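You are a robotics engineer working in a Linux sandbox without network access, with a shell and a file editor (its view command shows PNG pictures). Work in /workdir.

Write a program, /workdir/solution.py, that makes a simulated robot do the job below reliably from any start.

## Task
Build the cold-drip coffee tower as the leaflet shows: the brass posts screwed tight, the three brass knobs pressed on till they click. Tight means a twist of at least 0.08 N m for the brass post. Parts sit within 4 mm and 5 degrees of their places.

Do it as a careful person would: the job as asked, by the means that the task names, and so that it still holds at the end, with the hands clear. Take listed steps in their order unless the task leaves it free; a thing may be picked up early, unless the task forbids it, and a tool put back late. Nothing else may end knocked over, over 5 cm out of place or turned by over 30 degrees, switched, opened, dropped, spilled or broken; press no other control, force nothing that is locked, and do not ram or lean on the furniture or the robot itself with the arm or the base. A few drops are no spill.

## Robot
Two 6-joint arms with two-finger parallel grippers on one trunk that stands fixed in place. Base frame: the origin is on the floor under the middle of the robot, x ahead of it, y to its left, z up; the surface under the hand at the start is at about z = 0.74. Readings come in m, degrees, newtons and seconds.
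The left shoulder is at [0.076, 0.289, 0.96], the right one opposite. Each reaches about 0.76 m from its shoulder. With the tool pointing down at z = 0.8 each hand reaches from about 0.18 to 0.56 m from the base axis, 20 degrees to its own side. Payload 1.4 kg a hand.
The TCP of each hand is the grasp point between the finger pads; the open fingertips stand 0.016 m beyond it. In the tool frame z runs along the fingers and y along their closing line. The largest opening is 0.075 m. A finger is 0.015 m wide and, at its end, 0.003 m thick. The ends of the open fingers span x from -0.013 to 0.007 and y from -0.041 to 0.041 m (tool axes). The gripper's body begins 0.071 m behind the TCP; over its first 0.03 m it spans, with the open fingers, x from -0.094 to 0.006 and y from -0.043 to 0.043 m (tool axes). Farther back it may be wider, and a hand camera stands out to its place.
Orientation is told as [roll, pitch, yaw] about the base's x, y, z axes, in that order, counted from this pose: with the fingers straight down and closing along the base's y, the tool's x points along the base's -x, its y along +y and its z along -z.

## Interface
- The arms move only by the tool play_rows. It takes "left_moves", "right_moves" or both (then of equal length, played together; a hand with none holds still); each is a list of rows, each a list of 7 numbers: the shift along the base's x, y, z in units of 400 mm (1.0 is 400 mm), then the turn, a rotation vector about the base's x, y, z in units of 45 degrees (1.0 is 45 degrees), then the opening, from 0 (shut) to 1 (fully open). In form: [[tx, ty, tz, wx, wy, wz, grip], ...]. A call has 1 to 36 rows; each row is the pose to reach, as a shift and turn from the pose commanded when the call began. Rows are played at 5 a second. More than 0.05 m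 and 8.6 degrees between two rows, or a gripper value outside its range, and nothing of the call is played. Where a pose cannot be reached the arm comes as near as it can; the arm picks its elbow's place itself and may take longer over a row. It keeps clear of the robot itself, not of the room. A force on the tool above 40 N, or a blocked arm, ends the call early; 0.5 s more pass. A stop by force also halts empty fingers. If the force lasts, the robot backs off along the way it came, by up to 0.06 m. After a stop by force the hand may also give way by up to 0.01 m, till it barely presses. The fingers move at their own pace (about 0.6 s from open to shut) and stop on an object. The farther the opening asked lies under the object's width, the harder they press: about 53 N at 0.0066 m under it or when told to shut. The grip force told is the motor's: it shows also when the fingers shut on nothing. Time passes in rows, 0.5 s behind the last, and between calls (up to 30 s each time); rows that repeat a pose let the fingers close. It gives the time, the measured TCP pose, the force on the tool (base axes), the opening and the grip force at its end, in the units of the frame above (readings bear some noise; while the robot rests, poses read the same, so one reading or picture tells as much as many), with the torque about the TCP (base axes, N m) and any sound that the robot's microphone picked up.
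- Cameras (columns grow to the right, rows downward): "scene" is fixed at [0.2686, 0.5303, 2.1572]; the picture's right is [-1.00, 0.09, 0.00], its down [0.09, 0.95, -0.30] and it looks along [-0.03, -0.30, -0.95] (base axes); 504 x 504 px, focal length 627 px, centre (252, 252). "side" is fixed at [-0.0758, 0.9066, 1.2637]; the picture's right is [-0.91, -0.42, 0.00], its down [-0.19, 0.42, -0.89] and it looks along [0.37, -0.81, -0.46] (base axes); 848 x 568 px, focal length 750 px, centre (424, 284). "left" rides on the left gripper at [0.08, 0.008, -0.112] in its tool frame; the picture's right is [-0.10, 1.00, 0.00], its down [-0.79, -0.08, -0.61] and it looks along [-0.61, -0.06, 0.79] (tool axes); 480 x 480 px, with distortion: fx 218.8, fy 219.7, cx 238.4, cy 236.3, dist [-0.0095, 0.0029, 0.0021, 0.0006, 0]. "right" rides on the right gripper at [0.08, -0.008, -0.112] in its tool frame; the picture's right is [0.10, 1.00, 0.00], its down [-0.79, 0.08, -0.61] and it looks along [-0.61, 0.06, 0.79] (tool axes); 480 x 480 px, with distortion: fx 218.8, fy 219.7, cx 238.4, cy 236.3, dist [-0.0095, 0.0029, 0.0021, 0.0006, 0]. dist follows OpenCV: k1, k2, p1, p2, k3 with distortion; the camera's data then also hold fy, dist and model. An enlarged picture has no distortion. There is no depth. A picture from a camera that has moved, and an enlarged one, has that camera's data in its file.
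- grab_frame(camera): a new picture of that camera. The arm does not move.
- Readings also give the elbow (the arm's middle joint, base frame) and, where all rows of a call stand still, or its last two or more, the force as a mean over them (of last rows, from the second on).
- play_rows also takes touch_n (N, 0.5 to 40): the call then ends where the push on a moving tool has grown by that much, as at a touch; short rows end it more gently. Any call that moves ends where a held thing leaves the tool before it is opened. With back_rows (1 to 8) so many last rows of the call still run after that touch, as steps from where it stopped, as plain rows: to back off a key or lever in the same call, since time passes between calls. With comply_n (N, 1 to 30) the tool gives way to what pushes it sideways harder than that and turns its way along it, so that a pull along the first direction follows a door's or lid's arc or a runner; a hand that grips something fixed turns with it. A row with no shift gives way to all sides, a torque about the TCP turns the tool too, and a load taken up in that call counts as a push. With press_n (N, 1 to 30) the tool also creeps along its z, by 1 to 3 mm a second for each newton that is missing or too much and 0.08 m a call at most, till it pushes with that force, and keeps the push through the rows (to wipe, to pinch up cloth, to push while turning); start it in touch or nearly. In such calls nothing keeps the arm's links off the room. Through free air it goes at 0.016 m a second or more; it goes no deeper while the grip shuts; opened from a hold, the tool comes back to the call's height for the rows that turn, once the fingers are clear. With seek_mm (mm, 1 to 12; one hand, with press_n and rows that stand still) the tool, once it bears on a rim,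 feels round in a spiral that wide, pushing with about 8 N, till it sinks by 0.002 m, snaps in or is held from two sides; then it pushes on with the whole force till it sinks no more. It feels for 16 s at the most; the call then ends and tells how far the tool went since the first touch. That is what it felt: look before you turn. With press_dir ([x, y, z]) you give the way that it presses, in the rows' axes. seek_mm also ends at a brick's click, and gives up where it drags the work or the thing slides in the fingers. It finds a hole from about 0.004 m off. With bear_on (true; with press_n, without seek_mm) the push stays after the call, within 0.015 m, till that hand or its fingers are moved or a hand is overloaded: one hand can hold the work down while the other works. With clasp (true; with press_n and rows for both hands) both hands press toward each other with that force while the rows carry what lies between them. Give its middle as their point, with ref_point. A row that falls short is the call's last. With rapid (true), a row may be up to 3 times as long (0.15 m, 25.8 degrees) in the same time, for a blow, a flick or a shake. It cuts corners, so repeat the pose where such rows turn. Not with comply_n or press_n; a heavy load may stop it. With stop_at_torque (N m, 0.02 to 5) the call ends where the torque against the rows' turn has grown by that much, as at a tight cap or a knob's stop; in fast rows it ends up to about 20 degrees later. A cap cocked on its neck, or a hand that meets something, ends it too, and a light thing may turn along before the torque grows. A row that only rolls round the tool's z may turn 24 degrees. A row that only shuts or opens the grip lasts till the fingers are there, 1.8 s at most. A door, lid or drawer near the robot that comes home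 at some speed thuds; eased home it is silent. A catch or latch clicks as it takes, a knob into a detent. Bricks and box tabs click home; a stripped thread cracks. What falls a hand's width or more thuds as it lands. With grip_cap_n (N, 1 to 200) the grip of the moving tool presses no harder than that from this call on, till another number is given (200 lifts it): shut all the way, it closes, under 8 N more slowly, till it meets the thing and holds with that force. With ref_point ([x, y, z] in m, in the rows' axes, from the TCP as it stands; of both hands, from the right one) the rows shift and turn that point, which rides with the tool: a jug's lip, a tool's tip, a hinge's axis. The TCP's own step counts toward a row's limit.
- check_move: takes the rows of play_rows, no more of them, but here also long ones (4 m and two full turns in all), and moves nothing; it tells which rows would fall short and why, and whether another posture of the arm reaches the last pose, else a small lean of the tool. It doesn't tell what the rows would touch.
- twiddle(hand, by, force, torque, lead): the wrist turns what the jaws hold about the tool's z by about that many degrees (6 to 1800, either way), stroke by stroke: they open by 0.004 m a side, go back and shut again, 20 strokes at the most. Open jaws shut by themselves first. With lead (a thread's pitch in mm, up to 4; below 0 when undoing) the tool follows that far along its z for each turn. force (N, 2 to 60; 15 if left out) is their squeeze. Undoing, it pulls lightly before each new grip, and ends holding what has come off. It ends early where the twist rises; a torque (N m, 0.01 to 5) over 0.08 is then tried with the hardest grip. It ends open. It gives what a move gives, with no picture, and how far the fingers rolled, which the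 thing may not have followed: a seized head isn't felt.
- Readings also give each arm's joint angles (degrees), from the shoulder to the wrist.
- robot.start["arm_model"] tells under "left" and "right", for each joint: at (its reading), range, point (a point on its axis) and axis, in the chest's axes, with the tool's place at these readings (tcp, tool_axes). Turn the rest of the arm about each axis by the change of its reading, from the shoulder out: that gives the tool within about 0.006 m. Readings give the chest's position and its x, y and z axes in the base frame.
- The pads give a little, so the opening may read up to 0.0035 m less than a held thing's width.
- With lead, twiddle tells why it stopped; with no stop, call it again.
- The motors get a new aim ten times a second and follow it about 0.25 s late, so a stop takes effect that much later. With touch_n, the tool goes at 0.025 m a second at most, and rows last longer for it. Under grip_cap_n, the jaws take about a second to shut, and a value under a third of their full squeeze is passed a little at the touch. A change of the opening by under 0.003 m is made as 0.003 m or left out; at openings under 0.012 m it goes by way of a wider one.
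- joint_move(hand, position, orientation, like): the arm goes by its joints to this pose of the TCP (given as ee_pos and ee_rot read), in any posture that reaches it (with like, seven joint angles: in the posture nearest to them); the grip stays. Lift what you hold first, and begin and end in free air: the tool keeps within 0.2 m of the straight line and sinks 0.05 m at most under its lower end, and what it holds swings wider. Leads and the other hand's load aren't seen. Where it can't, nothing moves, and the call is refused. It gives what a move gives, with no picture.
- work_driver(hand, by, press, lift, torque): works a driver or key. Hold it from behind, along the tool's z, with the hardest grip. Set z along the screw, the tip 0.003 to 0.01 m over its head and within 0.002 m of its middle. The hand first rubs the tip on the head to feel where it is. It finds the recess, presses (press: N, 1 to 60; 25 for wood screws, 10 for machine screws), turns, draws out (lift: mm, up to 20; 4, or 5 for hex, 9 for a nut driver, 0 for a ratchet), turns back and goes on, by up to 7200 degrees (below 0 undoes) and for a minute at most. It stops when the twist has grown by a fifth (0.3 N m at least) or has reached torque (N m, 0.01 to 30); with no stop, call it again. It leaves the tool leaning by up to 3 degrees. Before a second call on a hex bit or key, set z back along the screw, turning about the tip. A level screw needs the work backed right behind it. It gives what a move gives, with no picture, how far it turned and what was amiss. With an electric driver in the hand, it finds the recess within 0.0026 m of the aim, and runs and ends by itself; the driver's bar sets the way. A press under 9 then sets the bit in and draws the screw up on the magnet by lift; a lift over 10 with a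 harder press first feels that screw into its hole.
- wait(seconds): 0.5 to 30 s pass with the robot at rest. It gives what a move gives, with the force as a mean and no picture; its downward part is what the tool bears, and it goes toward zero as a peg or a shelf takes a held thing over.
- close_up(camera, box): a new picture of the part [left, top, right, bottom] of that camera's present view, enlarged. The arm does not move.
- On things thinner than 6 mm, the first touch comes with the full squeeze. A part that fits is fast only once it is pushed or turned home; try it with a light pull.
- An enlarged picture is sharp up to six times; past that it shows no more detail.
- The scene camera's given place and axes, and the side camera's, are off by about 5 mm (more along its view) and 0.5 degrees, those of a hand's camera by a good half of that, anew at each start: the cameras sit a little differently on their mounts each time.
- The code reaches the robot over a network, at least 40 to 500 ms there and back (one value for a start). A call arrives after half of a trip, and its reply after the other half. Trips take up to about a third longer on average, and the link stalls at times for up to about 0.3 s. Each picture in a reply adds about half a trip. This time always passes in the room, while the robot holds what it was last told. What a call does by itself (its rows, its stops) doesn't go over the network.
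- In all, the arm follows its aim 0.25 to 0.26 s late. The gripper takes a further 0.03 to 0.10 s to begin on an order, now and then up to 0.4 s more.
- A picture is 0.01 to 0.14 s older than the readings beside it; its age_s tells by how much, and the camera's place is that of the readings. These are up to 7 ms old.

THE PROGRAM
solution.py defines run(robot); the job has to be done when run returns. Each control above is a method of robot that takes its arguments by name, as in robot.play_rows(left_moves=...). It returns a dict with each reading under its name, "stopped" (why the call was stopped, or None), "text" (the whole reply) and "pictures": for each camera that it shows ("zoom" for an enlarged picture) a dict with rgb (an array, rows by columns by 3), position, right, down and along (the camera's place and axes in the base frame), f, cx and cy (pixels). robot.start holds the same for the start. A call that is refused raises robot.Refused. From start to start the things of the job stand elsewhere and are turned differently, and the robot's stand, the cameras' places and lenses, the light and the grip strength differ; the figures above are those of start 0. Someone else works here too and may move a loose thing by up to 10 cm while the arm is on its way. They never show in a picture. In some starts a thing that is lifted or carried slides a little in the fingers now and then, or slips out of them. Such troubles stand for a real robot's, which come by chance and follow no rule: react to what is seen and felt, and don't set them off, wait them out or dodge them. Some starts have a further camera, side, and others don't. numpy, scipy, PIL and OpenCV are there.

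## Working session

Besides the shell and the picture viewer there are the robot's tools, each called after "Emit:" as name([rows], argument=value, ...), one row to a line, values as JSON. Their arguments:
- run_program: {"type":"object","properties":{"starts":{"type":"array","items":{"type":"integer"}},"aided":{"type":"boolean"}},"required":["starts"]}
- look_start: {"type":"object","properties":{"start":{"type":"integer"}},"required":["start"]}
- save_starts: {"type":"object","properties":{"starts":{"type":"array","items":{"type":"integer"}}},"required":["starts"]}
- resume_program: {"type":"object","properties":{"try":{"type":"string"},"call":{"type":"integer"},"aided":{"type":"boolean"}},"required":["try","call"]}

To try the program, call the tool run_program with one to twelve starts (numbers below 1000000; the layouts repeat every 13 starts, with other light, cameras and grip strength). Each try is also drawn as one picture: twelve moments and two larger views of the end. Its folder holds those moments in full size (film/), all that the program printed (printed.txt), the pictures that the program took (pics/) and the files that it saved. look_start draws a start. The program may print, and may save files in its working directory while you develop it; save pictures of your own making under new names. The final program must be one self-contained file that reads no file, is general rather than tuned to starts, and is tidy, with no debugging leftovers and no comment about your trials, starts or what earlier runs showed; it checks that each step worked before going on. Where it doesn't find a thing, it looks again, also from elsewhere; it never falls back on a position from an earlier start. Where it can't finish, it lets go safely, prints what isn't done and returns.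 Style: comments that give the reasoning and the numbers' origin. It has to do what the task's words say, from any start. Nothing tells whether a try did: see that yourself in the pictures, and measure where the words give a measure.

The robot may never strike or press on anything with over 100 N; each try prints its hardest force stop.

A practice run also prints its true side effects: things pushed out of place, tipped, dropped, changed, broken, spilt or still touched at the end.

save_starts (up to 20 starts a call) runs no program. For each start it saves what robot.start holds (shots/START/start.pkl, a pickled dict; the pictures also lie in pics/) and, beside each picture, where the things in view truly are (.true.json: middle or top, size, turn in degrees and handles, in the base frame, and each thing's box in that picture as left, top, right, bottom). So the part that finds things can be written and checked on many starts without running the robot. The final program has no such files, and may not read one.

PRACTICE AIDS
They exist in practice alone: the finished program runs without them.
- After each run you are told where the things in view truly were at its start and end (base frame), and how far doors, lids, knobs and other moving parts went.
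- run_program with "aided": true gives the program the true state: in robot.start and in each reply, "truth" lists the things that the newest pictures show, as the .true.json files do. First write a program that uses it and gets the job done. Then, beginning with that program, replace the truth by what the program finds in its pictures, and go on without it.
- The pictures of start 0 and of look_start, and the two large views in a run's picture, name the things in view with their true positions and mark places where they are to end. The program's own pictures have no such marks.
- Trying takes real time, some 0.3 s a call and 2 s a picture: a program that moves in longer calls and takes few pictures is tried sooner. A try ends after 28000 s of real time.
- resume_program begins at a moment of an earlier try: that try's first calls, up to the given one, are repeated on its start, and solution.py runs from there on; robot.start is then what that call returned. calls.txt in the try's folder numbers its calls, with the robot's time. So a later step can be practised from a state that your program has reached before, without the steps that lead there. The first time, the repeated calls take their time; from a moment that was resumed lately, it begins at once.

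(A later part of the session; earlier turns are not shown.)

View /workdir/pics/a.png

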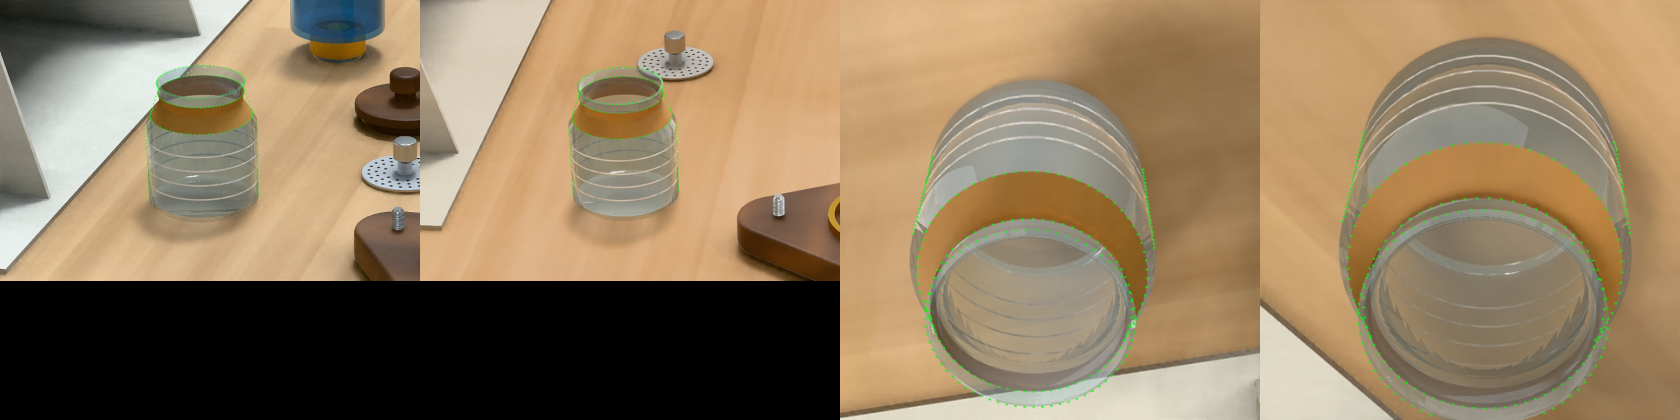

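```bash
cd /workdir && cat mk.sh && ls -la . src dev runs && cat src/a_geom.py src/b_shapes.py
```

```text
#!/bin/bash
cd /workdir; cat src/a_geom.py src/b_shapes.py src/c_vision.py src/d_arm.py dev/hook.py "$@" > solution.py; python3 -c "import solution"
.:
total 84
drwxr-xr-x  8 agent agent  4096 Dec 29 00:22 .
drwxr-xr-x 22 root  root   4096 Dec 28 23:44 ..
drwxr-xr-x  2 agent agent  4096 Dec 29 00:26 dev
-rwxr-xr-x  1 agent agent   149 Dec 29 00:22 mk.sh
drwxr-xr-x  2 agent agent  4096 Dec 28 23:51 pics
-rw-r--r--  1 agent agent   956 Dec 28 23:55 rect_side.py
drwxr-xr-x 12 agent agent  4096 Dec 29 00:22 runs
drwxr-xr-x 28 agent agent  4096 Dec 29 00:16 shots
-rw-r--r--  1 agent agent 37062 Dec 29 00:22 solution.py
drwxr-xr-x  2 agent agent  4096 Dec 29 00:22 src
drwxr-xr-x  3 agent agent  4096 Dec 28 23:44 start0

dev:
total 254504
drwxr-xr-x 2 agent agent      4096 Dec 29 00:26 .
drwxr-xr-x 8 agent agent      4096 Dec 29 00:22 ..
-rw-r--r-- 1 agent agent      1244 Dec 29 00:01 an1.py
-rw-r--r-- 1 agent agent      1183 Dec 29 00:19 an10.py
-rw-r--r-- 1 agent agent       614 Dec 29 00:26 an11.py
-rw-r--r-- 1 agent agent      2973 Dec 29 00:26 an12.py
-rw-r--r-- 1 agent agent       838 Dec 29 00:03 an2.py
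-rw-r--r-- 1 agent agent       809 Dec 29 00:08 an3.py
-rw-r--r-- 1 agent agent      1309 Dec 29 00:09 an4.py
-rw-r--r-- 1 agent agent      2121 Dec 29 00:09 an5.py
-rw-r--r-- 1 agent agent      2216 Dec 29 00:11 an6.py
-rw-r--r-- 1 agent agent      2187 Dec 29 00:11 an7.py
-rw-r--r-- 1 agent agent      1043 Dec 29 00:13 an8.py
-rw-r--r-- 1 agent agent      1865 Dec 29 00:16 an9.py
-rw-r--r-- 1 agent agent      2623 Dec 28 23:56 exp1.py
-rw-r--r-- 1 agent agent      4084 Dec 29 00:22 exp2.py
-rw-r--r-- 1 agent agent       805 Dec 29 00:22 hook.py
-rw-r--r-- 1 agent agent      2078 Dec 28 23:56 kin0.py
-rw-r--r-- 1 agent agent      2113 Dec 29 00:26 lib.py
-rw-r--r-- 1 agent agent       497 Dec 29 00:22 mont.py
-rw-r--r-- 1 agent agent    383650 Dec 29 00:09 poses1.pkl
-rw-r--r-- 1 agent agent      1551 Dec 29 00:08 shapefit.py
-rw-r--r-- 1 agent agent 260127938 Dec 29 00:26 sideitems.pkl
-rw-r--r-- 1 agent agent      7235 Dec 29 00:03 vis0.py

runs:
total 48
drwxr-xr-x 12 agent agent 4096 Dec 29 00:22 .
drwxr-xr-x  8 agent agent 4096 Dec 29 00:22 ..
drwxr-xr-x  4 agent agent 4096 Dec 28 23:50 002_start10
drwxr-xr-x  4 agent agent 4096 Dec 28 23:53 003_start4
drwxr-xr-x  4 agent agent 4096 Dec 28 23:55 004_start3
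drwxr-xr-x  4 agent agent 4096 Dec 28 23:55 004_start4
drwxr-xr-x  4 agent agent 4096 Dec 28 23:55 004_start8
drwxr-xr-x  4 agent agent 4096 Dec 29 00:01 005_start15
drwxr-xr-x  4 agent agent 4096 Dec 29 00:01 005_start4
drwxr-xr-x  4 agent agent 4096 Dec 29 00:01 005_start6
drwxr-xr-x  5 agent agent 4096 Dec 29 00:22 007_start15
drwxr-xr-x  5 agent agent 4096 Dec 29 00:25 007_start6

src:
total 48
drwxr-xr-x 2 agent agent  4096 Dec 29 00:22 .
drwxr-xr-x 8 agent agent  4096 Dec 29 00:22 ..
-rw-r--r-- 1 agent agent  2067 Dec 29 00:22 a_geom.py
-rw-r--r-- 1 agent agent  7868 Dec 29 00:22 b_shapes.py
-rw-r--r-- 1 agent agent  8829 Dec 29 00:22 c_vision.py
-rw-r--r-- 1 agent agent 13409 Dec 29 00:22 d_arm.py
import cv2
import numpy as np
from scipy.optimize import least_squares
from scipy.spatial import ConvexHull
from scipy.spatial.transform import Rotation

MM = 0.001
DEG = np.pi / 180
UP = np.array([0.0, 0.0, 1.0])
DOWN = np.diag([-1.0, 1.0, -1.0])  # tool axes at roll = pitch = yaw = 0
TABLE = 0.74  # given; the hands' calibration absorbs what is left over


class Trouble(Exception):
    """A step did not work out."""


# --------------------------------------------------------------------- poses

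def rot(vector):
    return cv2.Rodrigues(np.asarray(vector, float))[0]


def rotvec(matrix):
    return Rotation.from_matrix(matrix).as_rotvec()


def pose(position=(0, 0, 0), rotation=np.eye(3)):
    T = np.eye(4)
    T[:3, :3], T[:3, 3] = rotation, position
    return T


def upright(x, y, z, yaw=0.0):
    return pose((x, y, z), rot(yaw * UP))


def inv(T):
    return pose(-T[:3, :3].T @ T[:3, 3], T[:3, :3].T)


def apply(T, points):
    return np.asarray(points) @ T[:3, :3].T + T[:3, 3]


def nudge(d):
    """The pose for a shift d[:3] and a turn d[3:]."""
    return pose(d[:3], rot(d[3:]))


def offset(A, B):
    """Shift and turn from A to B in A's axes: B = A @ nudge(offset(A, B))."""
    D = inv(A) @ B
    return np.r_[D[:3, 3], rotvec(D[:3, :3])]


def raised(T, dz):
    return pose((0, 0, dz)) @ T


def yaw_of(T):
    return np.arctan2(T[1, 0] - T[0, 1], T[0, 0] + T[1, 1])


def lean_of(T):
    return np.arccos(np.clip(T[2, 2], -1, 1))


def levelled(T):
    return upright(*T[:3, 3], yaw_of(T))


def wrap(angle, period=2 * np.pi):
    return (angle + period / 2) % period - period / 2


def heading(yaw):
    return np.array([np.cos(yaw), np.sin(yaw), 0.0])


def tool_pose(position, yaw, tilt):
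    """Fingers pointing down and, by `tilt`, toward `yaw`; they close level."""
    return pose(position, rot(yaw * UP) @ rot((0, -tilt, 0)) @ DOWN)


def unit(v):
    return v / (np.linalg.norm(v, axis=-1, keepdims=True) + 1e-12)


def apart(A, B):
    """Level distance between two poses."""
    return np.linalg.norm(A[:2, 3] - B[:2, 3])


# -------------------------------------------------------------------- shapes
# All sizes are in mm and were measured on enlarged pictures of the kit.  A
# shape's origin is the middle of its underside.

CORNERS = 60 * MM * np.array([heading(a * DEG) for a in (0, 120, 240)])
BASE_TOP, BRASS_BODY, BLACK_BODY, SHELF = 18 * MM, 90 * MM, 72 * MM, 10 * MM
RACK_TOP = 14 * MM


def circle(r, z, count):
    """Points of a level circle and their tangents."""
    a = (np.arange(count) + 0.5) * 2 * np.pi / count
    c, s = np.cos(a), np.sin(a)
    return np.c_[r * c, r * s, np.full(count, z)], np.c_[-s, c, 0 * a]


def segment(a, b, count):
    t = (np.arange(count)[:, None] + 0.5) / count
    return a + (b - a) * t, np.tile(unit(b - a), (count, 1))


def triangle(r):
    """Outline and outward normals of a plate whose corners have radius r."""
    points, normals = [], []
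    for k in range(3):
        arc = np.array([heading((120 * k + a) * DEG) for a in np.linspace(-55, 55, 12)])
        side = np.tile(heading((120 * k + 60) * DEG), (30, 1))
        points += [CORNERS[k] + r * arc, segment(CORNERS[k], CORNERS[(k + 1) % 3], 30)[0] + r * side]
        normals += [arc, side]
    return np.vstack(points), np.vstack(normals)


def solid(points):
    """The bounding planes of a convex body."""
    return np.unique(ConvexHull(points).equations.round(7), axis=0)


class Shape:
    """The edges a thing shows in a picture and the solids that hide edges."""

    def __init__(self):
        self.lines, self.walls, self.plates, self.solids = [], [], [], []

    def rim(self, r, z, weight=1.0, at=(0, 0, 0)):
        points, tangents = circle(r * MM, z * MM, int(np.clip(3 * r, 16, 72)))
        self.lines.append((points + at, tangents, weight))
        return self

    def wall(self, r0, z0, r1, z1, weight=1.0, at=(0, 0, 0), opaque=True):
        """A cylinder or cone; its outline depends on where it is seen from."""
        r0, z0, r1, z1 = MM * np.array([r0, z0, r1, z1])
        if weight:
            self.walls.append((np.array(at, float), r0, z0, r1, z1, weight))
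        if opaque:
            self.solids.append(solid(np.vstack([circle(r0, z0, 16)[0], circle(r1, z1, 16)[0]]) + at))
        return self

    def plate(self, r, thickness, bevel, foot):
        """A triangular plate; `foot` weighs its lower edge, which a shadow may blur."""
        points, normals = triangle((r - bevel) * MM)
        low, high = bevel * MM, (thickness - bevel) * MM
        self.plates.append((points, normals, low, high, bevel * MM, foot))
        core = triangle((r - bevel / 2) * MM)[0][::3]
        self.solids.append(solid(np.vstack([core + low / 2 * UP, core + (high + low / 2) * UP])))
        return self

    def add(self, other, at):
        """Take in another shape, shifted to `at`."""
        self.lines += [(p + at, d, w) for p, d, w in other.lines]
        self.walls += [(w[0] + at, *w[1:]) for w in other.walls]
        self.plates += [(p[0] + at, *p[1:]) for p in other.plates]
        self.solids += [np.c_[s[:, :3], s[:, 3] - s[:, :3] @ at] for s in other.solids]
        return self

    def edges(self, eye):
        """Points, tangents and weights of all edges as seen from `eye`."""
        found = [(p, d, np.full(len(p), w)) for p, d, w in self.lines]
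        for at, r0, z0, r1, z1, weight in self.walls:
            e = eye - at
            cos = (r0 + (r1 - r0) / (z1 - z0) * (e[2] - z0)) / (np.hypot(e[0], e[1]) + 1e-9)
            for sign in (-1, 1) if abs(cos) < 0.98 else ():
                out = heading(np.arctan2(e[1], e[0]) + sign * np.arccos(cos))
                p, d = segment(at + r0 * out + z0 * UP, at + r1 * out + z1 * UP,
                               max(2, int((z1 - z0) / (2 * MM) + 0.25)))
                found.append((p, d, np.full(len(p), weight)))
        for points, normals, low, high, bevel, foot in self.plates:
            tangents = np.c_[-normals[:, 1], normals[:, 0], normals[:, 2]]
            for z, sign, weight in ((high, 1, 1.0), (low, -1, foot)):
                sight = eye - points - z * UP
                out, up = unit(np.c_[(sight * normals).sum(1), sight[:, 2]]).T
                grazing = normals * abs(up)[:, None] + sign * abs(out)[:, None] * UP
                keep = sign * out * up < 0
                found.append(((points + z * UP + bevel * grazing)[keep], tangents[keep],
                              np.full(keep.sum(), weight)))
        return [np.concatenate(column) for column in zip(*found)]


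def base_shape(studs=(0, 1, 2)):
    shape = Shape().plate(22, 18, 3, foot=0.05).rim(33.55, 22.4).rim(30, 22.4)
    for k in studs:
        shape.wall(2.95, 19, 2.95, 27, 2, at=CORNERS[k]).rim(2, 29, 0.3, at=CORNERS[k])
    return shape


def shelf_shape(hole):
    shape = Shape().plate(15, 10, 0.3, foot=0.3).rim(hole, 10)
    for corner in CORNERS:
        shape.rim(3.6, 10, at=corner)
    return shape


def post_shape(body, pin):
    return (Shape().wall(7.5, 0, 7.5, body).rim(7.5, 0).rim(7.5, body)
            .wall(3, body, 3, body + pin - 3).wall(3, body + pin - 3, 1.6, body + pin)
            .rim(1.6, body + pin, 0.3))


def knob_shape():
    return (Shape().rim(9, 0).wall(9, 0, 9, 13).wall(9, 13, 7.5, 17).wall(7.5, 17, 4, 19.5)
            .rim(7.5, 17, 0.5).rim(4, 19.5, 0.5))


def carafe_shape():
    shape = Shape().wall(29, 2, 29, 46, 0.7, opaque=False).rim(28.5, 0.5, 0.3)
    shape.wall(26.7, 50, 22, 61, 1.5).rim(26.7, 50).rim(22, 61).rim(22.8, 69, 0.5)
    return shape


def cup_shape():
    shape = Shape().wall(28, 16, 28, 48, opaque=False).rim(28, 48).rim(25.7, 48, 0.5)
    shape.wall(25.7, 19, 25.7, 35, 0.5).rim(25.7, 35).rim(28, 16, 0.5)
    return shape.wall(22, 2, 22, 16, 0.5).rim(21, 0, 0.3)


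def screen_shape():
    shape = Shape().wall(24, 0, 24, 1.5, 0).rim(24, 1.5).wall(4, 1.5, 4, 10, 0.5)
    return shape.wall(6.5, 10, 6.5, 20.5).rim(6.3, 20.8, 0.5).rim(6.5, 10, 0.5)


def tank_shape():
    shape = Shape().wall(29, 16, 29, 78, opaque=False).rim(29, 78).rim(26.8, 78, 0.5)
    return shape.rim(29, 16, 0.5).wall(17.5, 3, 17.5, 16, 0.5).rim(17.5, 3, 0.3)


def lid_shape():
    shape = Shape().wall(29, 6, 29, 11.5).rim(29, 6, 0.5).rim(28.7, 11.8).wall(24, 0, 25.8, 6, 0.3)
    return shape.rim(24, 0, 0.2).wall(6, 12, 6, 19, 0).wall(9, 19, 9, 29, 0.5).rim(8.7, 29.5, 0.5)


SHAPES = {"base": base_shape(), "brass post": post_shape(90, 22), "black post": post_shape(72, 18),
          "dark shelf": shelf_shape(22.5), "pale shelf": shelf_shape(18), "knob": knob_shape(),
          "carafe": carafe_shape(), "cup": cup_shape(), "screen": screen_shape(),
          "tank": tank_shape(), "lid": lid_shape()}

# A finger in tool axes, as its camera shows it: at each z, the x of the pad's
# far edge and the finger's thickness.  The near edge runs at x = 6.2.
FINGER = MM * np.array([(14.2, -5.75, 2.3), (6.2, -13.5, 4.0), (-6.8, -22.9, 6.0),
                        (-18.8, -30.3, 9.8), (-30.8, -38.0, 15.1), (-62.0, -58.0, 31.0)])


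def finger_shape(width):
    shape = Shape()
    z, far, thick = FINGER.T
    for side in (-1, 1):
        inner = np.c_[far, np.full(len(z), side * width / 2), z]
        outer = np.c_[np.full(len(z), 6.2 * MM), side * (width / 2 + thick), z]
        tip = np.array([(4.5 * MM, side * (width / 2 + y * MM), 17.2 * MM) for y in (0.5, 2.5)])
        for line in (inner, outer):
            shape.lines += [(*segment(a, b, 5), 1.0) for a, b in zip(line[:4], line[1:5])]
        shape.lines.append((*segment(*tip, 3), 3.0))
        across = np.array([0, 1, 0])
        shape.solids.append(solid(np.vstack([tip, inner, outer, inner + (outer - inner) * across,
                                             outer + (inner - outer) * across])))
    body = [(x, y, z) for x in (-0.094, 0.008) for y in (-0.07, 0.07) for z in (-0.2, -0.058)]
    shape.solids.append(solid(np.array(body)))
    return shape
```

```bash
cd /workdir && cat src/c_vision.py src/d_arm.py
```

```text
# -------------------------------------------------------------------- vision

def hidden(points, eye, solids, margin):
    """Which points lie behind one of the solids, grown by `margin`."""
    covered = np.zeros(len(points), bool)
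    for planes in solids:
        height = points @ planes[:, :3].T + planes[:, 3] - margin
        rate = (eye - points) @ planes[:, :3].T
        t = -height / np.where(abs(rate) < 1e-12, 1e-12, rate)
        covered |= np.where(rate < 0, t, 0).max(1) < np.where(rate >= 0, t, 1).min(1)
    return covered


class Fit:
    """A shape's pose in camera axes, how firmly the picture fixes it, and the
    share of its edges (0 to 1) that the picture bears out."""

    def __init__(self, T, information=np.zeros((6, 6)), score=0.0, count=0):
        self.T, self.information, self.score, self.count = T, information, score, count


class View:
    """A picture, with the means to lay a shape's edges over it."""

    def __init__(self, picture):
        self.rgb = picture["rgb"]
        self.smooth = cv2.GaussianBlur(self.rgb.astype(np.float32), (0, 0), 0.8)
        self.focal = np.array([picture["f"], picture.get("fy", picture["f"])])
        self.centre = np.array([picture["cx"], picture["cy"]]) - 0.5  # to array indices
        self.distortion = picture.get("dist")
        axes = np.c_[picture["right"], picture["down"], picture["along"]]
        self.told = pose(picture["position"], Rotation.from_matrix(axes).as_matrix())
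        self.pose = self.told
        self.cover = []  # (shape, its pose in camera axes) of what stands in the way

    def pixels(self, points):
        u = points[..., :2] / np.maximum(points[..., 2:], 1e-3)
        if self.distortion is not None:
            k1, k2, p1, p2 = self.distortion[:4]
            x, y = u[..., 0], u[..., 1]
            r2 = np.minimum(x * x + y * y, 4)
            u = u * (1 + k1 * r2 + k2 * r2 * r2)[..., None] + np.stack(
                [2 * p1 * x * y + p2 * (r2 + 2 * x * x), p1 * (r2 + 2 * y * y) + 2 * p2 * x * y], -1)
        return u * self.focal + self.centre

    def contains(self, u):
        return ((u > 3) & (u < np.array(self.rgb.shape[1::-1]) - 4)).all(-1)

    def colours(self, u):
        u = u.astype(np.float32)
        return cv2.remap(self.smooth, u[..., 0], u[..., 1], cv2.INTER_LINEAR,
                         borderMode=cv2.BORDER_REPLICATE)

    def uncovered(self, points, cover=()):
        """Which points (camera axes) are in the picture and in plain sight."""
        free = self.contains(self.pixels(points)) & (points[:, 2] > 0.02)
        for shape, T in [*self.cover, *cover]:
            free &= ~hidden(apply(inv(T), points), inv(T)[:3, 3], shape.solids, 0.8 * MM)
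        return free

    def edges(self, shape, T, cover=()):
        """The visible edge points, their weights, pixels and image normals."""
        eye = inv(T)[:3, 3]
        points, tangents, weights = shape.edges(eye)
        keep = self.uncovered(apply(T, points), cover) & ~hidden(points, eye, shape.solids, -0.3 * MM)
        points, tangents = points[keep], tangents[keep]
        u = self.pixels(apply(T, points))
        along = unit(self.pixels(apply(T, points + 1e-4 * tangents)) - u)
        return points, weights[keep], u, along[:, ::-1] * (-1, 1)

    def nearest_edges(self, u, normals, span):
        """Per point, the strongest near colour step along its normal: (pixels off, strength)."""
        reach = int(min(2 * span.max(), 40)) + 3
        steps = np.arange(-reach, reach + 1)
        line = u[:, None] + steps[None, :, None] * normals[:, None]
        along = (normals[:, ::-1] * (1, -1))[:, None]
        colour = sum(self.colours(line + k * along) for k in (-2, 0, 2)) / 3
        change = colour[:, 2:] - colour[:, :-2]
        grey = change.mean(-1, keepdims=True)
        # Hue counts double: shadows change only the brightness.
        size = np.sqrt(grey[..., 0] ** 2 + 4 * ((change - grey) ** 2).mean(-1))
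        before, here, after = size[:, :-2], size[:, 1:-1], size[:, 2:]
        contrast = here / (colour[:, 2:-2].mean(-1) + 40)
        strength = np.where((here >= before) & (here > after), contrast / (contrast + 0.08), 0)
        place = steps[2:-2] + np.clip(0.5 * (before - after) / np.minimum(before - 2 * here + after, -1e-6),
                                      -0.5, 0.5)
        best = np.arange(len(u)), (strength * np.exp(-0.5 * (place / span[:, None]) ** 2)).argmax(1)
        return place[best], strength[best]

    def refine(self, shape, T, leeway, cover=(), spans=(3, 2, 1, 0.6, 0.4), prior=None):
        """Draw the shape onto the picture's edges, searching `spans` mm round by
        round.  `leeway` tells how far (m, rad; own axes) it may be from `prior`."""
        prior = T if prior is None else prior
        stiffness = np.diag(np.asarray(leeway, float) ** -2)
        for span in spans:
            points, weights, u, normals = self.edges(shape, T, cover)
            if len(points) < 12:
                return Fit(T)
            scale = self.focal[0] * MM / apply(T, points)[:, 2]  # pixels per mm
            span = np.maximum(span * scale, 1.5)
            place, strength = self.nearest_edges(u, normals, span)
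            goal = u + normals * place[:, None]
            slope = np.stack([((self.pixels(apply(T @ nudge(d), points)) - u) * normals).sum(1)
                              for d in 1e-5 * np.eye(6)], 1) / 1e-5
            # An edge is good to 0.15 mm and 0.4 pixels; four neighbours count as one.
            trust = weights * strength ** 2 / (4 * ((0.15 * scale) ** 2 + 0.4 ** 2))
            for _ in range(4):
                error = ((goal - self.pixels(apply(T, points))) * normals).sum(1)
                w = trust / (1 + (2 * error / span) ** 2) ** 2
                information = slope.T @ (slope * w[:, None])
                T = T @ nudge(np.linalg.solve(information + stiffness,
                                              slope.T @ (w * error) - stiffness @ offset(prior, T)))
        support = strength * np.exp(-0.5 * (error / np.maximum(0.3 * scale, 1)) ** 2)
        return Fit(T, information, np.average(support, weights=weights), len(points))

    def sweep(self, shape, T, reach, cover=(), count=1):
        """Slide the shape's edges over the picture by up to `reach` m.  Gives,
        for the best matches, the turn of the camera that brings it there."""
        points, weights, u, normals = self.edges(shape, T, cover)
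        if len(points) < 12:
            return [np.eye(4)]
        middle = apply(T, points).mean(0)
        scale = self.focal[0] / middle[2]
        stride = max(1, int(0.6 * MM * scale))
        reach = int(reach * scale / stride + 1) * stride
        image = cv2.GaussianBlur(np.log(self.smooth + 30), (0, 0), 0.6 * stride)
        image = 2 * image - image.mean(-1, keepdims=True)
        dx, dy = (cv2.Sobel(image, -1, *order) * stride / 8 for order in ((1, 0), (0, 1)))
        sector = np.rint(np.arctan2(normals[:, 1], normals[:, 0]) * 8 / np.pi).astype(int) % 8
        votes = np.zeros((2 * reach // stride + 1,) * 2, np.float32)
        for k in np.unique(sector):
            c, s = float(np.cos(k * np.pi / 8)), float(np.sin(k * np.pi / 8))
            across = np.sqrt(((c * dx + s * dy) ** 2).mean(-1)) - np.sqrt(((c * dy - s * dx) ** 2).mean(-1))
            across = np.maximum(across, 0)
            across = np.pad(across / (across + 0.03), reach)
            for (x, y), w in zip(np.rint(u[sector == k]).astype(int), weights[sector == k]):
                votes += w * across[y:y + 2 * reach + 1:stride, x:x + 2 * reach + 1:stride]
        turns = []
        for _ in range(count):
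            y, x = np.unravel_index(votes.argmax(), votes.shape)
            cv2.circle(votes, (int(x), int(y)), max(2, int(2 * MM * scale / stride)), 0, -1)
            ray = middle / middle[2]
            moved = ray + np.r_[(np.array([x, y]) * stride - reach) / self.focal, 0]
            turns.append(pose(rotation=rot(np.cross(unit(ray), unit(moved)))))
        return turns

    def find(self, shape, T, reach, leeway, cover=(), count=3):
        """The best fit within about `reach` m, across the line of sight, of T."""
        fits = []
        for turn in self.sweep(shape, T, reach, cover, count):
            # Of all ways to get there, take the likeliest under the leeway.
            middle = self.edges(shape, T, cover)[0].mean(0) if turn[0, 0] < 1 else np.zeros(3)
            u = self.pixels(apply(T, middle))
            slope = np.stack([self.pixels(apply(T @ nudge(d), middle)) - u for d in 1e-5 * np.diag(leeway)], 1)
            step = np.linalg.pinv(slope / 1e-5) @ (self.pixels(apply(turn @ T, middle)) - u)
            fits.append(self.refine(shape, T @ nudge(step * leeway), leeway, cover, prior=T))
        return max(fits, key=lambda fit: fit.score)


# ---------------------------------------------------------------------- arms

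JOINTS = [0, 1, 3, 4, 5, 6]  # the readings list a seventh joint that this arm lacks
FULL = 0.075  # widest opening
# Measured on the arm: how far friction makes each joint trail its command,
# its stiffness (N m per rad), how much it bends under load, and its play.
LAG = DEG * np.array([0.18, 0.7, 0.6, 0.4, 0.4, 0.38])
STIFFNESS = np.array([80.0, 80, 80, 10, 10, 10])
BENDING = DEG * np.array([0, 0.08, 0.08, 0.35, 0.35, 0])
PLAY = DEG * np.array([0.13, 0, 0, 0, 0.07, 0])
# Spread of the errors that change from start to start: shift of the whole arm,
# the joints' zeros, the camera's mount, and the bending of arm and wrist.
SPREAD = np.r_[[0.02] * 3, DEG * np.array([0.5, 1, 1, 3, 3, 3]), [3 * MM] * 3, [0.35 * DEG] * 3, 0.3, 0.5]


def cross(a, b):
    return a[..., [1, 2, 0]] * b[..., [2, 0, 1]] - a[..., [2, 0, 1]] * b[..., [1, 2, 0]]


class Arm:
    """One arm.  Poses are true ones: the readings corrected by a model of
    their errors, which the hand's camera calibrates."""

    def __init__(self, robot, side):
        self.robot, self.side = robot, side
        start = robot.start
        model = start["arm_model"][side]
        chest = pose(start["chest position"], np.array(start["chest axes"]).T)
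        self.zero = DEG * np.array(model["at"])[JOINTS]
        self.limits = DEG * np.array(model["range"])[JOINTS].T
        self.points = apply(chest, model["point"])[JOINTS]
        self.axes = unit(np.array(model["axis"])[JOINTS] @ chest[:3, :3].T)
        self.home = chest @ pose(model["tcp"], Rotation.from_matrix(np.array(model["tool_axes"]).T).as_matrix())
        self.lens = View(start["pictures"][side])
        self.told_mount = inv(self.home) @ self.lens.told
        self.errors = np.zeros(len(SPREAD))
        self.q, self.play = self.zero, np.zeros(6)
        self.command = None  # joint angles last asked for; None while unknown
        self.opening = FULL
        self.take(start)

    # Kinematics

    def chain(self, q):
        """Tool pose, joint axes and points on them for the angles q."""
        R, p = np.eye(3), np.zeros(3)
        axes, points = np.empty((6, 3)), np.empty((6, 3))
        for k in range(6):
            axes[k], points[k] = R @ self.axes[k], R @ self.points[k] + p
            R = R @ rot(self.axes[k] * (q[k] - self.zero[k]))
            p = points[k] - R @ self.points[k]
        return pose(p, R) @ self.home, axes, points

    def jacobian(self, q):
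        T, axes, points = self.chain(q)
        return T, np.c_[cross(axes, T[:3, 3] - points), axes].T

    def weight_torques(self, q):
        """Torque of the links' weight on each joint; masses of a typical 5 kg arm."""
        T, axes, p = self.chain(q)
        centres = np.array([p[0], (p[1] + p[2]) / 2, (p[2] + p[3]) / 2, (p[3] + p[4]) / 2, p[5],
                            apply(T, (-0.044, 0, -0.085))])
        weights = -9.81 * np.array([0, 1.3, 1.0, 0.45, 0.4, 0.7])[:, None] * UP
        return np.array([axes[k] @ cross(centres[k:] - p[k], weights[k:]).sum(0) for k in range(6)])

    def bias(self, torques, errors):
        """True less read joint angles."""
        return errors[3:9] + BENDING * torques * (1 + np.repeat(errors[15:], 3))

    def tool(self, q=None):
        """True tool pose, now or at the readings q."""
        q, play = (self.q, self.play) if q is None else (q, 0)
        return pose(self.errors[:3]) @ self.chain(q + play + self.bias(self.weight_torques(q), self.errors))[0]

    @property
    def mount(self):
        return self.told_mount @ nudge(self.errors[9:15])

    def angles(self, T, q, margin=0.0):
        """Angles near q that put the uncorrected chain at T, or None."""
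        last = np.inf
        for _ in range(30):
            here, jacobian = self.jacobian(q)
            error = np.r_[T[:3, 3] - here[:3, 3], cv2.Rodrigues(T[:3, :3] @ here[:3, :3].T)[0][:, 0]]
            size = abs(error).max()
            if size < 3e-5:
                return q
            if abs(last - size) < 1e-3 * size:
                break
            last = size
            step = np.linalg.solve(jacobian.T @ jacobian + 1e-5 * np.eye(6), jacobian.T @ error)
            q = np.clip(q + step * min(1, 0.5 / abs(step).max()), self.limits[0] + margin, self.limits[1] - margin)
        return None

    def solve(self, T, near=None, margin=1.5 * DEG):
        """The readings at which the tool truly is at T, or None."""
        q = self.q if near is None else near
        limits, goal = self.limits, pose(-self.errors[:3]) @ T
        for _ in range(2):
            bias = self.bias(self.weight_torques(q), self.errors)
            self.limits = limits + bias
            found = self.angles(goal, q + bias, margin)
            self.limits = limits
            if found is None:
                return None
            q, step = found - bias, abs(found - bias - q).max()
            if step < 3 * DEG:
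                break
        return q

    def bearing(self, T):
        """Direction from the shoulder to T."""
        return np.arctan2(T[1, 3] - self.points[0, 1], T[0, 3] - self.points[0, 0])

    # Motion

    def take(self, reply):
        """Keep a reply's readings."""
        def reading(name):
            return np.array(reply[f"{self.side}_{name}"], float)
        # Angles come in tenths of a degree; the position sharpens them.
        q = DEG * reading("joint angles")[JOINTS]
        T, jacobian = self.jacobian(q)
        J = jacobian[:3]
        q = q + J.T @ np.linalg.solve(J @ J.T + 0.01 * np.eye(3), reading("ee_pos") - T[:3, 3])
        self.play = np.clip(self.play - (q - self.q), -PLAY, PLAY)
        self.q, self.width, self.squeeze = q, float(reading("width")), float(reading("grip_force"))
        self.force = reading("mean force" if f"{self.side}_mean force" in reply else "wrist_force")
        self.moment, self.reply = reading("moment"), reply

    def jump(self, q):
        """Go to q by the robot's own joint move, which also makes the command known."""
        T = self.chain(q)[0]
        angles = Rotation.from_matrix(T[:3, :3] @ DOWN).as_euler("xyz", degrees=True)
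        self.take(self.robot.joint_move(hand=self.side, position=T[:3, 3].tolist(), orientation=angles.tolist(),
                                        like=np.insert(q / DEG, 2, 0).tolist()))
        self.command = q

    def send(self, commands, opening=None, **options):
        """Play joint commands, one a row; tells whether all were played."""
        if self.command is None:
            self.jump(self.q)
        self.opening = self.opening if opening is None else opening
        grip = float(np.clip(self.opening / FULL, 0, 1))
        limit = (2.8 if options.get("rapid") else 0.93) * np.array([0.05, 8.6 * DEG])
        path, last = [], self.command
        for q in np.clip(commands, self.limits[0] + 0.2 * DEG, self.limits[1] - 0.2 * DEG):
            d = offset(self.chain(last)[0], self.chain(q)[0])
            count = 1 + int(max(np.linalg.norm(d.reshape(2, 3), axis=1) / limit))
            path += list(np.linspace(last, q, count + 1)[1:])
            last = q
        for chunk in np.array_split(path, 1 + (len(path) - 1) // 36):
            origin = self.chain(self.command)[0]
            rows = [[*(T[:3, 3] - origin[:3, 3]) / 0.4, *rotvec(T[:3, :3] @ origin[:3, :3].T) / (45 * DEG), grip]
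                    for T in (self.chain(q)[0] for q in chunk)]
            reply = self.robot.play_rows(**{self.side + "_moves": np.array(rows).tolist()}, **options)
            self.take(reply)
            self.command = None if reply["stopped"] else chunk[-1]
            if reply["stopped"]:
                return False
        return True

    def trace(self, path, opening=None, push=np.zeros(6), **options):
        """Follow joint angles, leading each joint by its friction lag and by what
        it needs to give the wrench `push`."""
        if self.command is None:
            self.jump(self.q)
        lead, last, commands = np.clip(self.command - self.q, -LAG, LAG), self.q, []
        for q in path:
            moved = abs(q - last) > 0.08 * DEG
            lead = np.where(moved, np.sign(q - last) * LAG, lead)
            last = np.where(moved, q, last)
            commands.append(q + lead + self.jacobian(q)[1].T @ push / STIFFNESS)
        return self.send(commands, opening, **options)

    def line(self, goal, speed=0.15, start=None, near=None):
        """Joint angles, one a row, along a straight line to the true pose `goal`; or None."""
        start = self.tool() if start is None else start
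        d = offset(start, goal)
        count = 1 + int(max(np.linalg.norm(d[:3]) / (0.2 * speed), np.linalg.norm(d[3:]) / (7.5 * DEG)))
        path = [self.q if near is None else near]
        for t in np.arange(1, count + 1) / count:
            path.append(self.solve(start @ nudge(t * d), path[-1]))
            if path[-1] is None:
                return None
        return path[1:]

    def move(self, goal, speed=0.15, **options):
        path = self.line(goal, speed)
        if path is None:
            raise Trouble(f"the {self.side} hand cannot reach {goal[:3, 3].round(3)}")
        return self.trace([q - self.play for q in path], **options)

    def settle(self, goal, point=(0, 0, 0), tolerance=0.6 * MM, tries=6):
        """Bring `point` (tool axes) to where it is with the tool at `goal`.  The
        joints stick and slip by about a millimetre, so this may take a few goes."""
        target = apply(goal, point)
        extra = np.zeros(6)
        for k in range(tries + 1):
            error = (target - apply(self.tool(), point)) * (1, 1, 0.4)
            turn = np.linalg.norm(offset(self.tool(), goal)[3:])
            if k == tries or (np.linalg.norm(error) < tolerance * (1 + 0.1 * k) and turn < 1.0 * DEG):
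                return np.linalg.norm(error)
            q = self.solve(goal)
            if q is None:
                raise Trouble(f"the {self.side} hand cannot reach {goal[:3, 3].round(3)}")
            before, want = self.q, q - self.play - self.q
            want += np.sign(want) * PLAY + self.play
            needed = abs(want) > 0.1 * DEG
            extra = np.where(np.sign(extra) == np.sign(want), extra, 0)
            self.send([np.where(needed, self.q + want + np.sign(want) * LAG + extra, self.command)])
            stuck = needed & (abs(self.q - before) < 0.06 * DEG)
            extra = np.where(stuck, extra + np.sign(want) * 0.3 * LAG, 0)

    def grip(self, opening, **options):
        self.send([self.q if self.command is None else self.command], opening, **options)

    # Sight

    def look(self, points=None):
        """A picture, enlarged round the true world points if any are given."""
        box = None
        if points is not None:
            u = self.lens.pixels(apply(inv(self.tool() @ self.mount), points))
            size = np.array(self.lens.rgb.shape[1::-1])
            half = np.clip(np.ptp(u, axis=0).max() / 2, 40, size.min() / 2)  # sharp up to six times
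            middle = np.clip((u.min(0) + u.max(0)) / 2, half, size - half)
            box = np.r_[middle - half, middle + half].astype(int).tolist()
        if box is None:
            view = View(self.robot.grab_frame(camera=self.side)["pictures"][self.side])
        else:
            view = View(self.robot.close_up(camera=self.side, box=box)["pictures"]["zoom"])
        # The arm may have crept on since its last reading; the picture tells by how much.
        T, jacobian = self.jacobian(self.q)
        now = view.told @ inv(self.told_mount)
        crept = np.r_[now[:3, 3] - T[:3, 3], 0.2 * rotvec(now[:3, :3] @ T[:3, :3].T)]
        jacobian[3:] *= 0.2
        step = np.linalg.solve(jacobian.T @ jacobian + 1e-4 * np.eye(6), jacobian.T @ crept)
        self.q, self.play = self.q + step, np.clip(self.play - step, -PLAY, PLAY)
        view.pose = self.tool() @ self.mount
        view.cover = [(finger_shape(self.width), inv(self.mount))]
        return view

    def calibrate(self, sightings, fingers):
        """Fit the error model to sightings (q, play, fit, true pose of the thing)
        and to a fit of the fingers."""
        def whitening(fit, floor):
            spread = np.linalg.inv(fit.information + np.eye(6)) + np.diag(np.repeat(floor, 3) ** 2)
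            return np.linalg.inv(np.linalg.cholesky(spread))
        # The model leaves about 0.5 mm and 0.12 degrees unexplained.
        scales = [whitening(fit, (0.5 * MM, 0.12 * DEG)) for _, _, fit, _ in sightings]
        torques = [self.weight_torques(q) for q, _, _, _ in sightings]
        finger_scale = whitening(fingers, (0.3 * MM, 0.3 * DEG))

        def residuals(errors):
            mount = self.told_mount @ nudge(errors[9:15])
            rows = [finger_scale @ offset(fingers.T, inv(mount))]
            for (q, play, fit, thing), scale, torque in zip(sightings, scales, torques):
                camera = pose(errors[:3]) @ self.chain(q + play + self.bias(torque, errors))[0] @ mount
                rows.append(scale @ offset(fit.T, inv(camera) @ thing))
            rows = np.concatenate(rows)
            return np.r_[rows / (1 + rows ** 2 / 9) ** 0.25, errors / SPREAD]
        result = least_squares(residuals, self.errors, x_scale=SPREAD, max_nfev=30)
        self.errors = result.x
        return np.linalg.norm(result.fun[6:-len(SPREAD)].reshape(-1, 6), axis=1)
```

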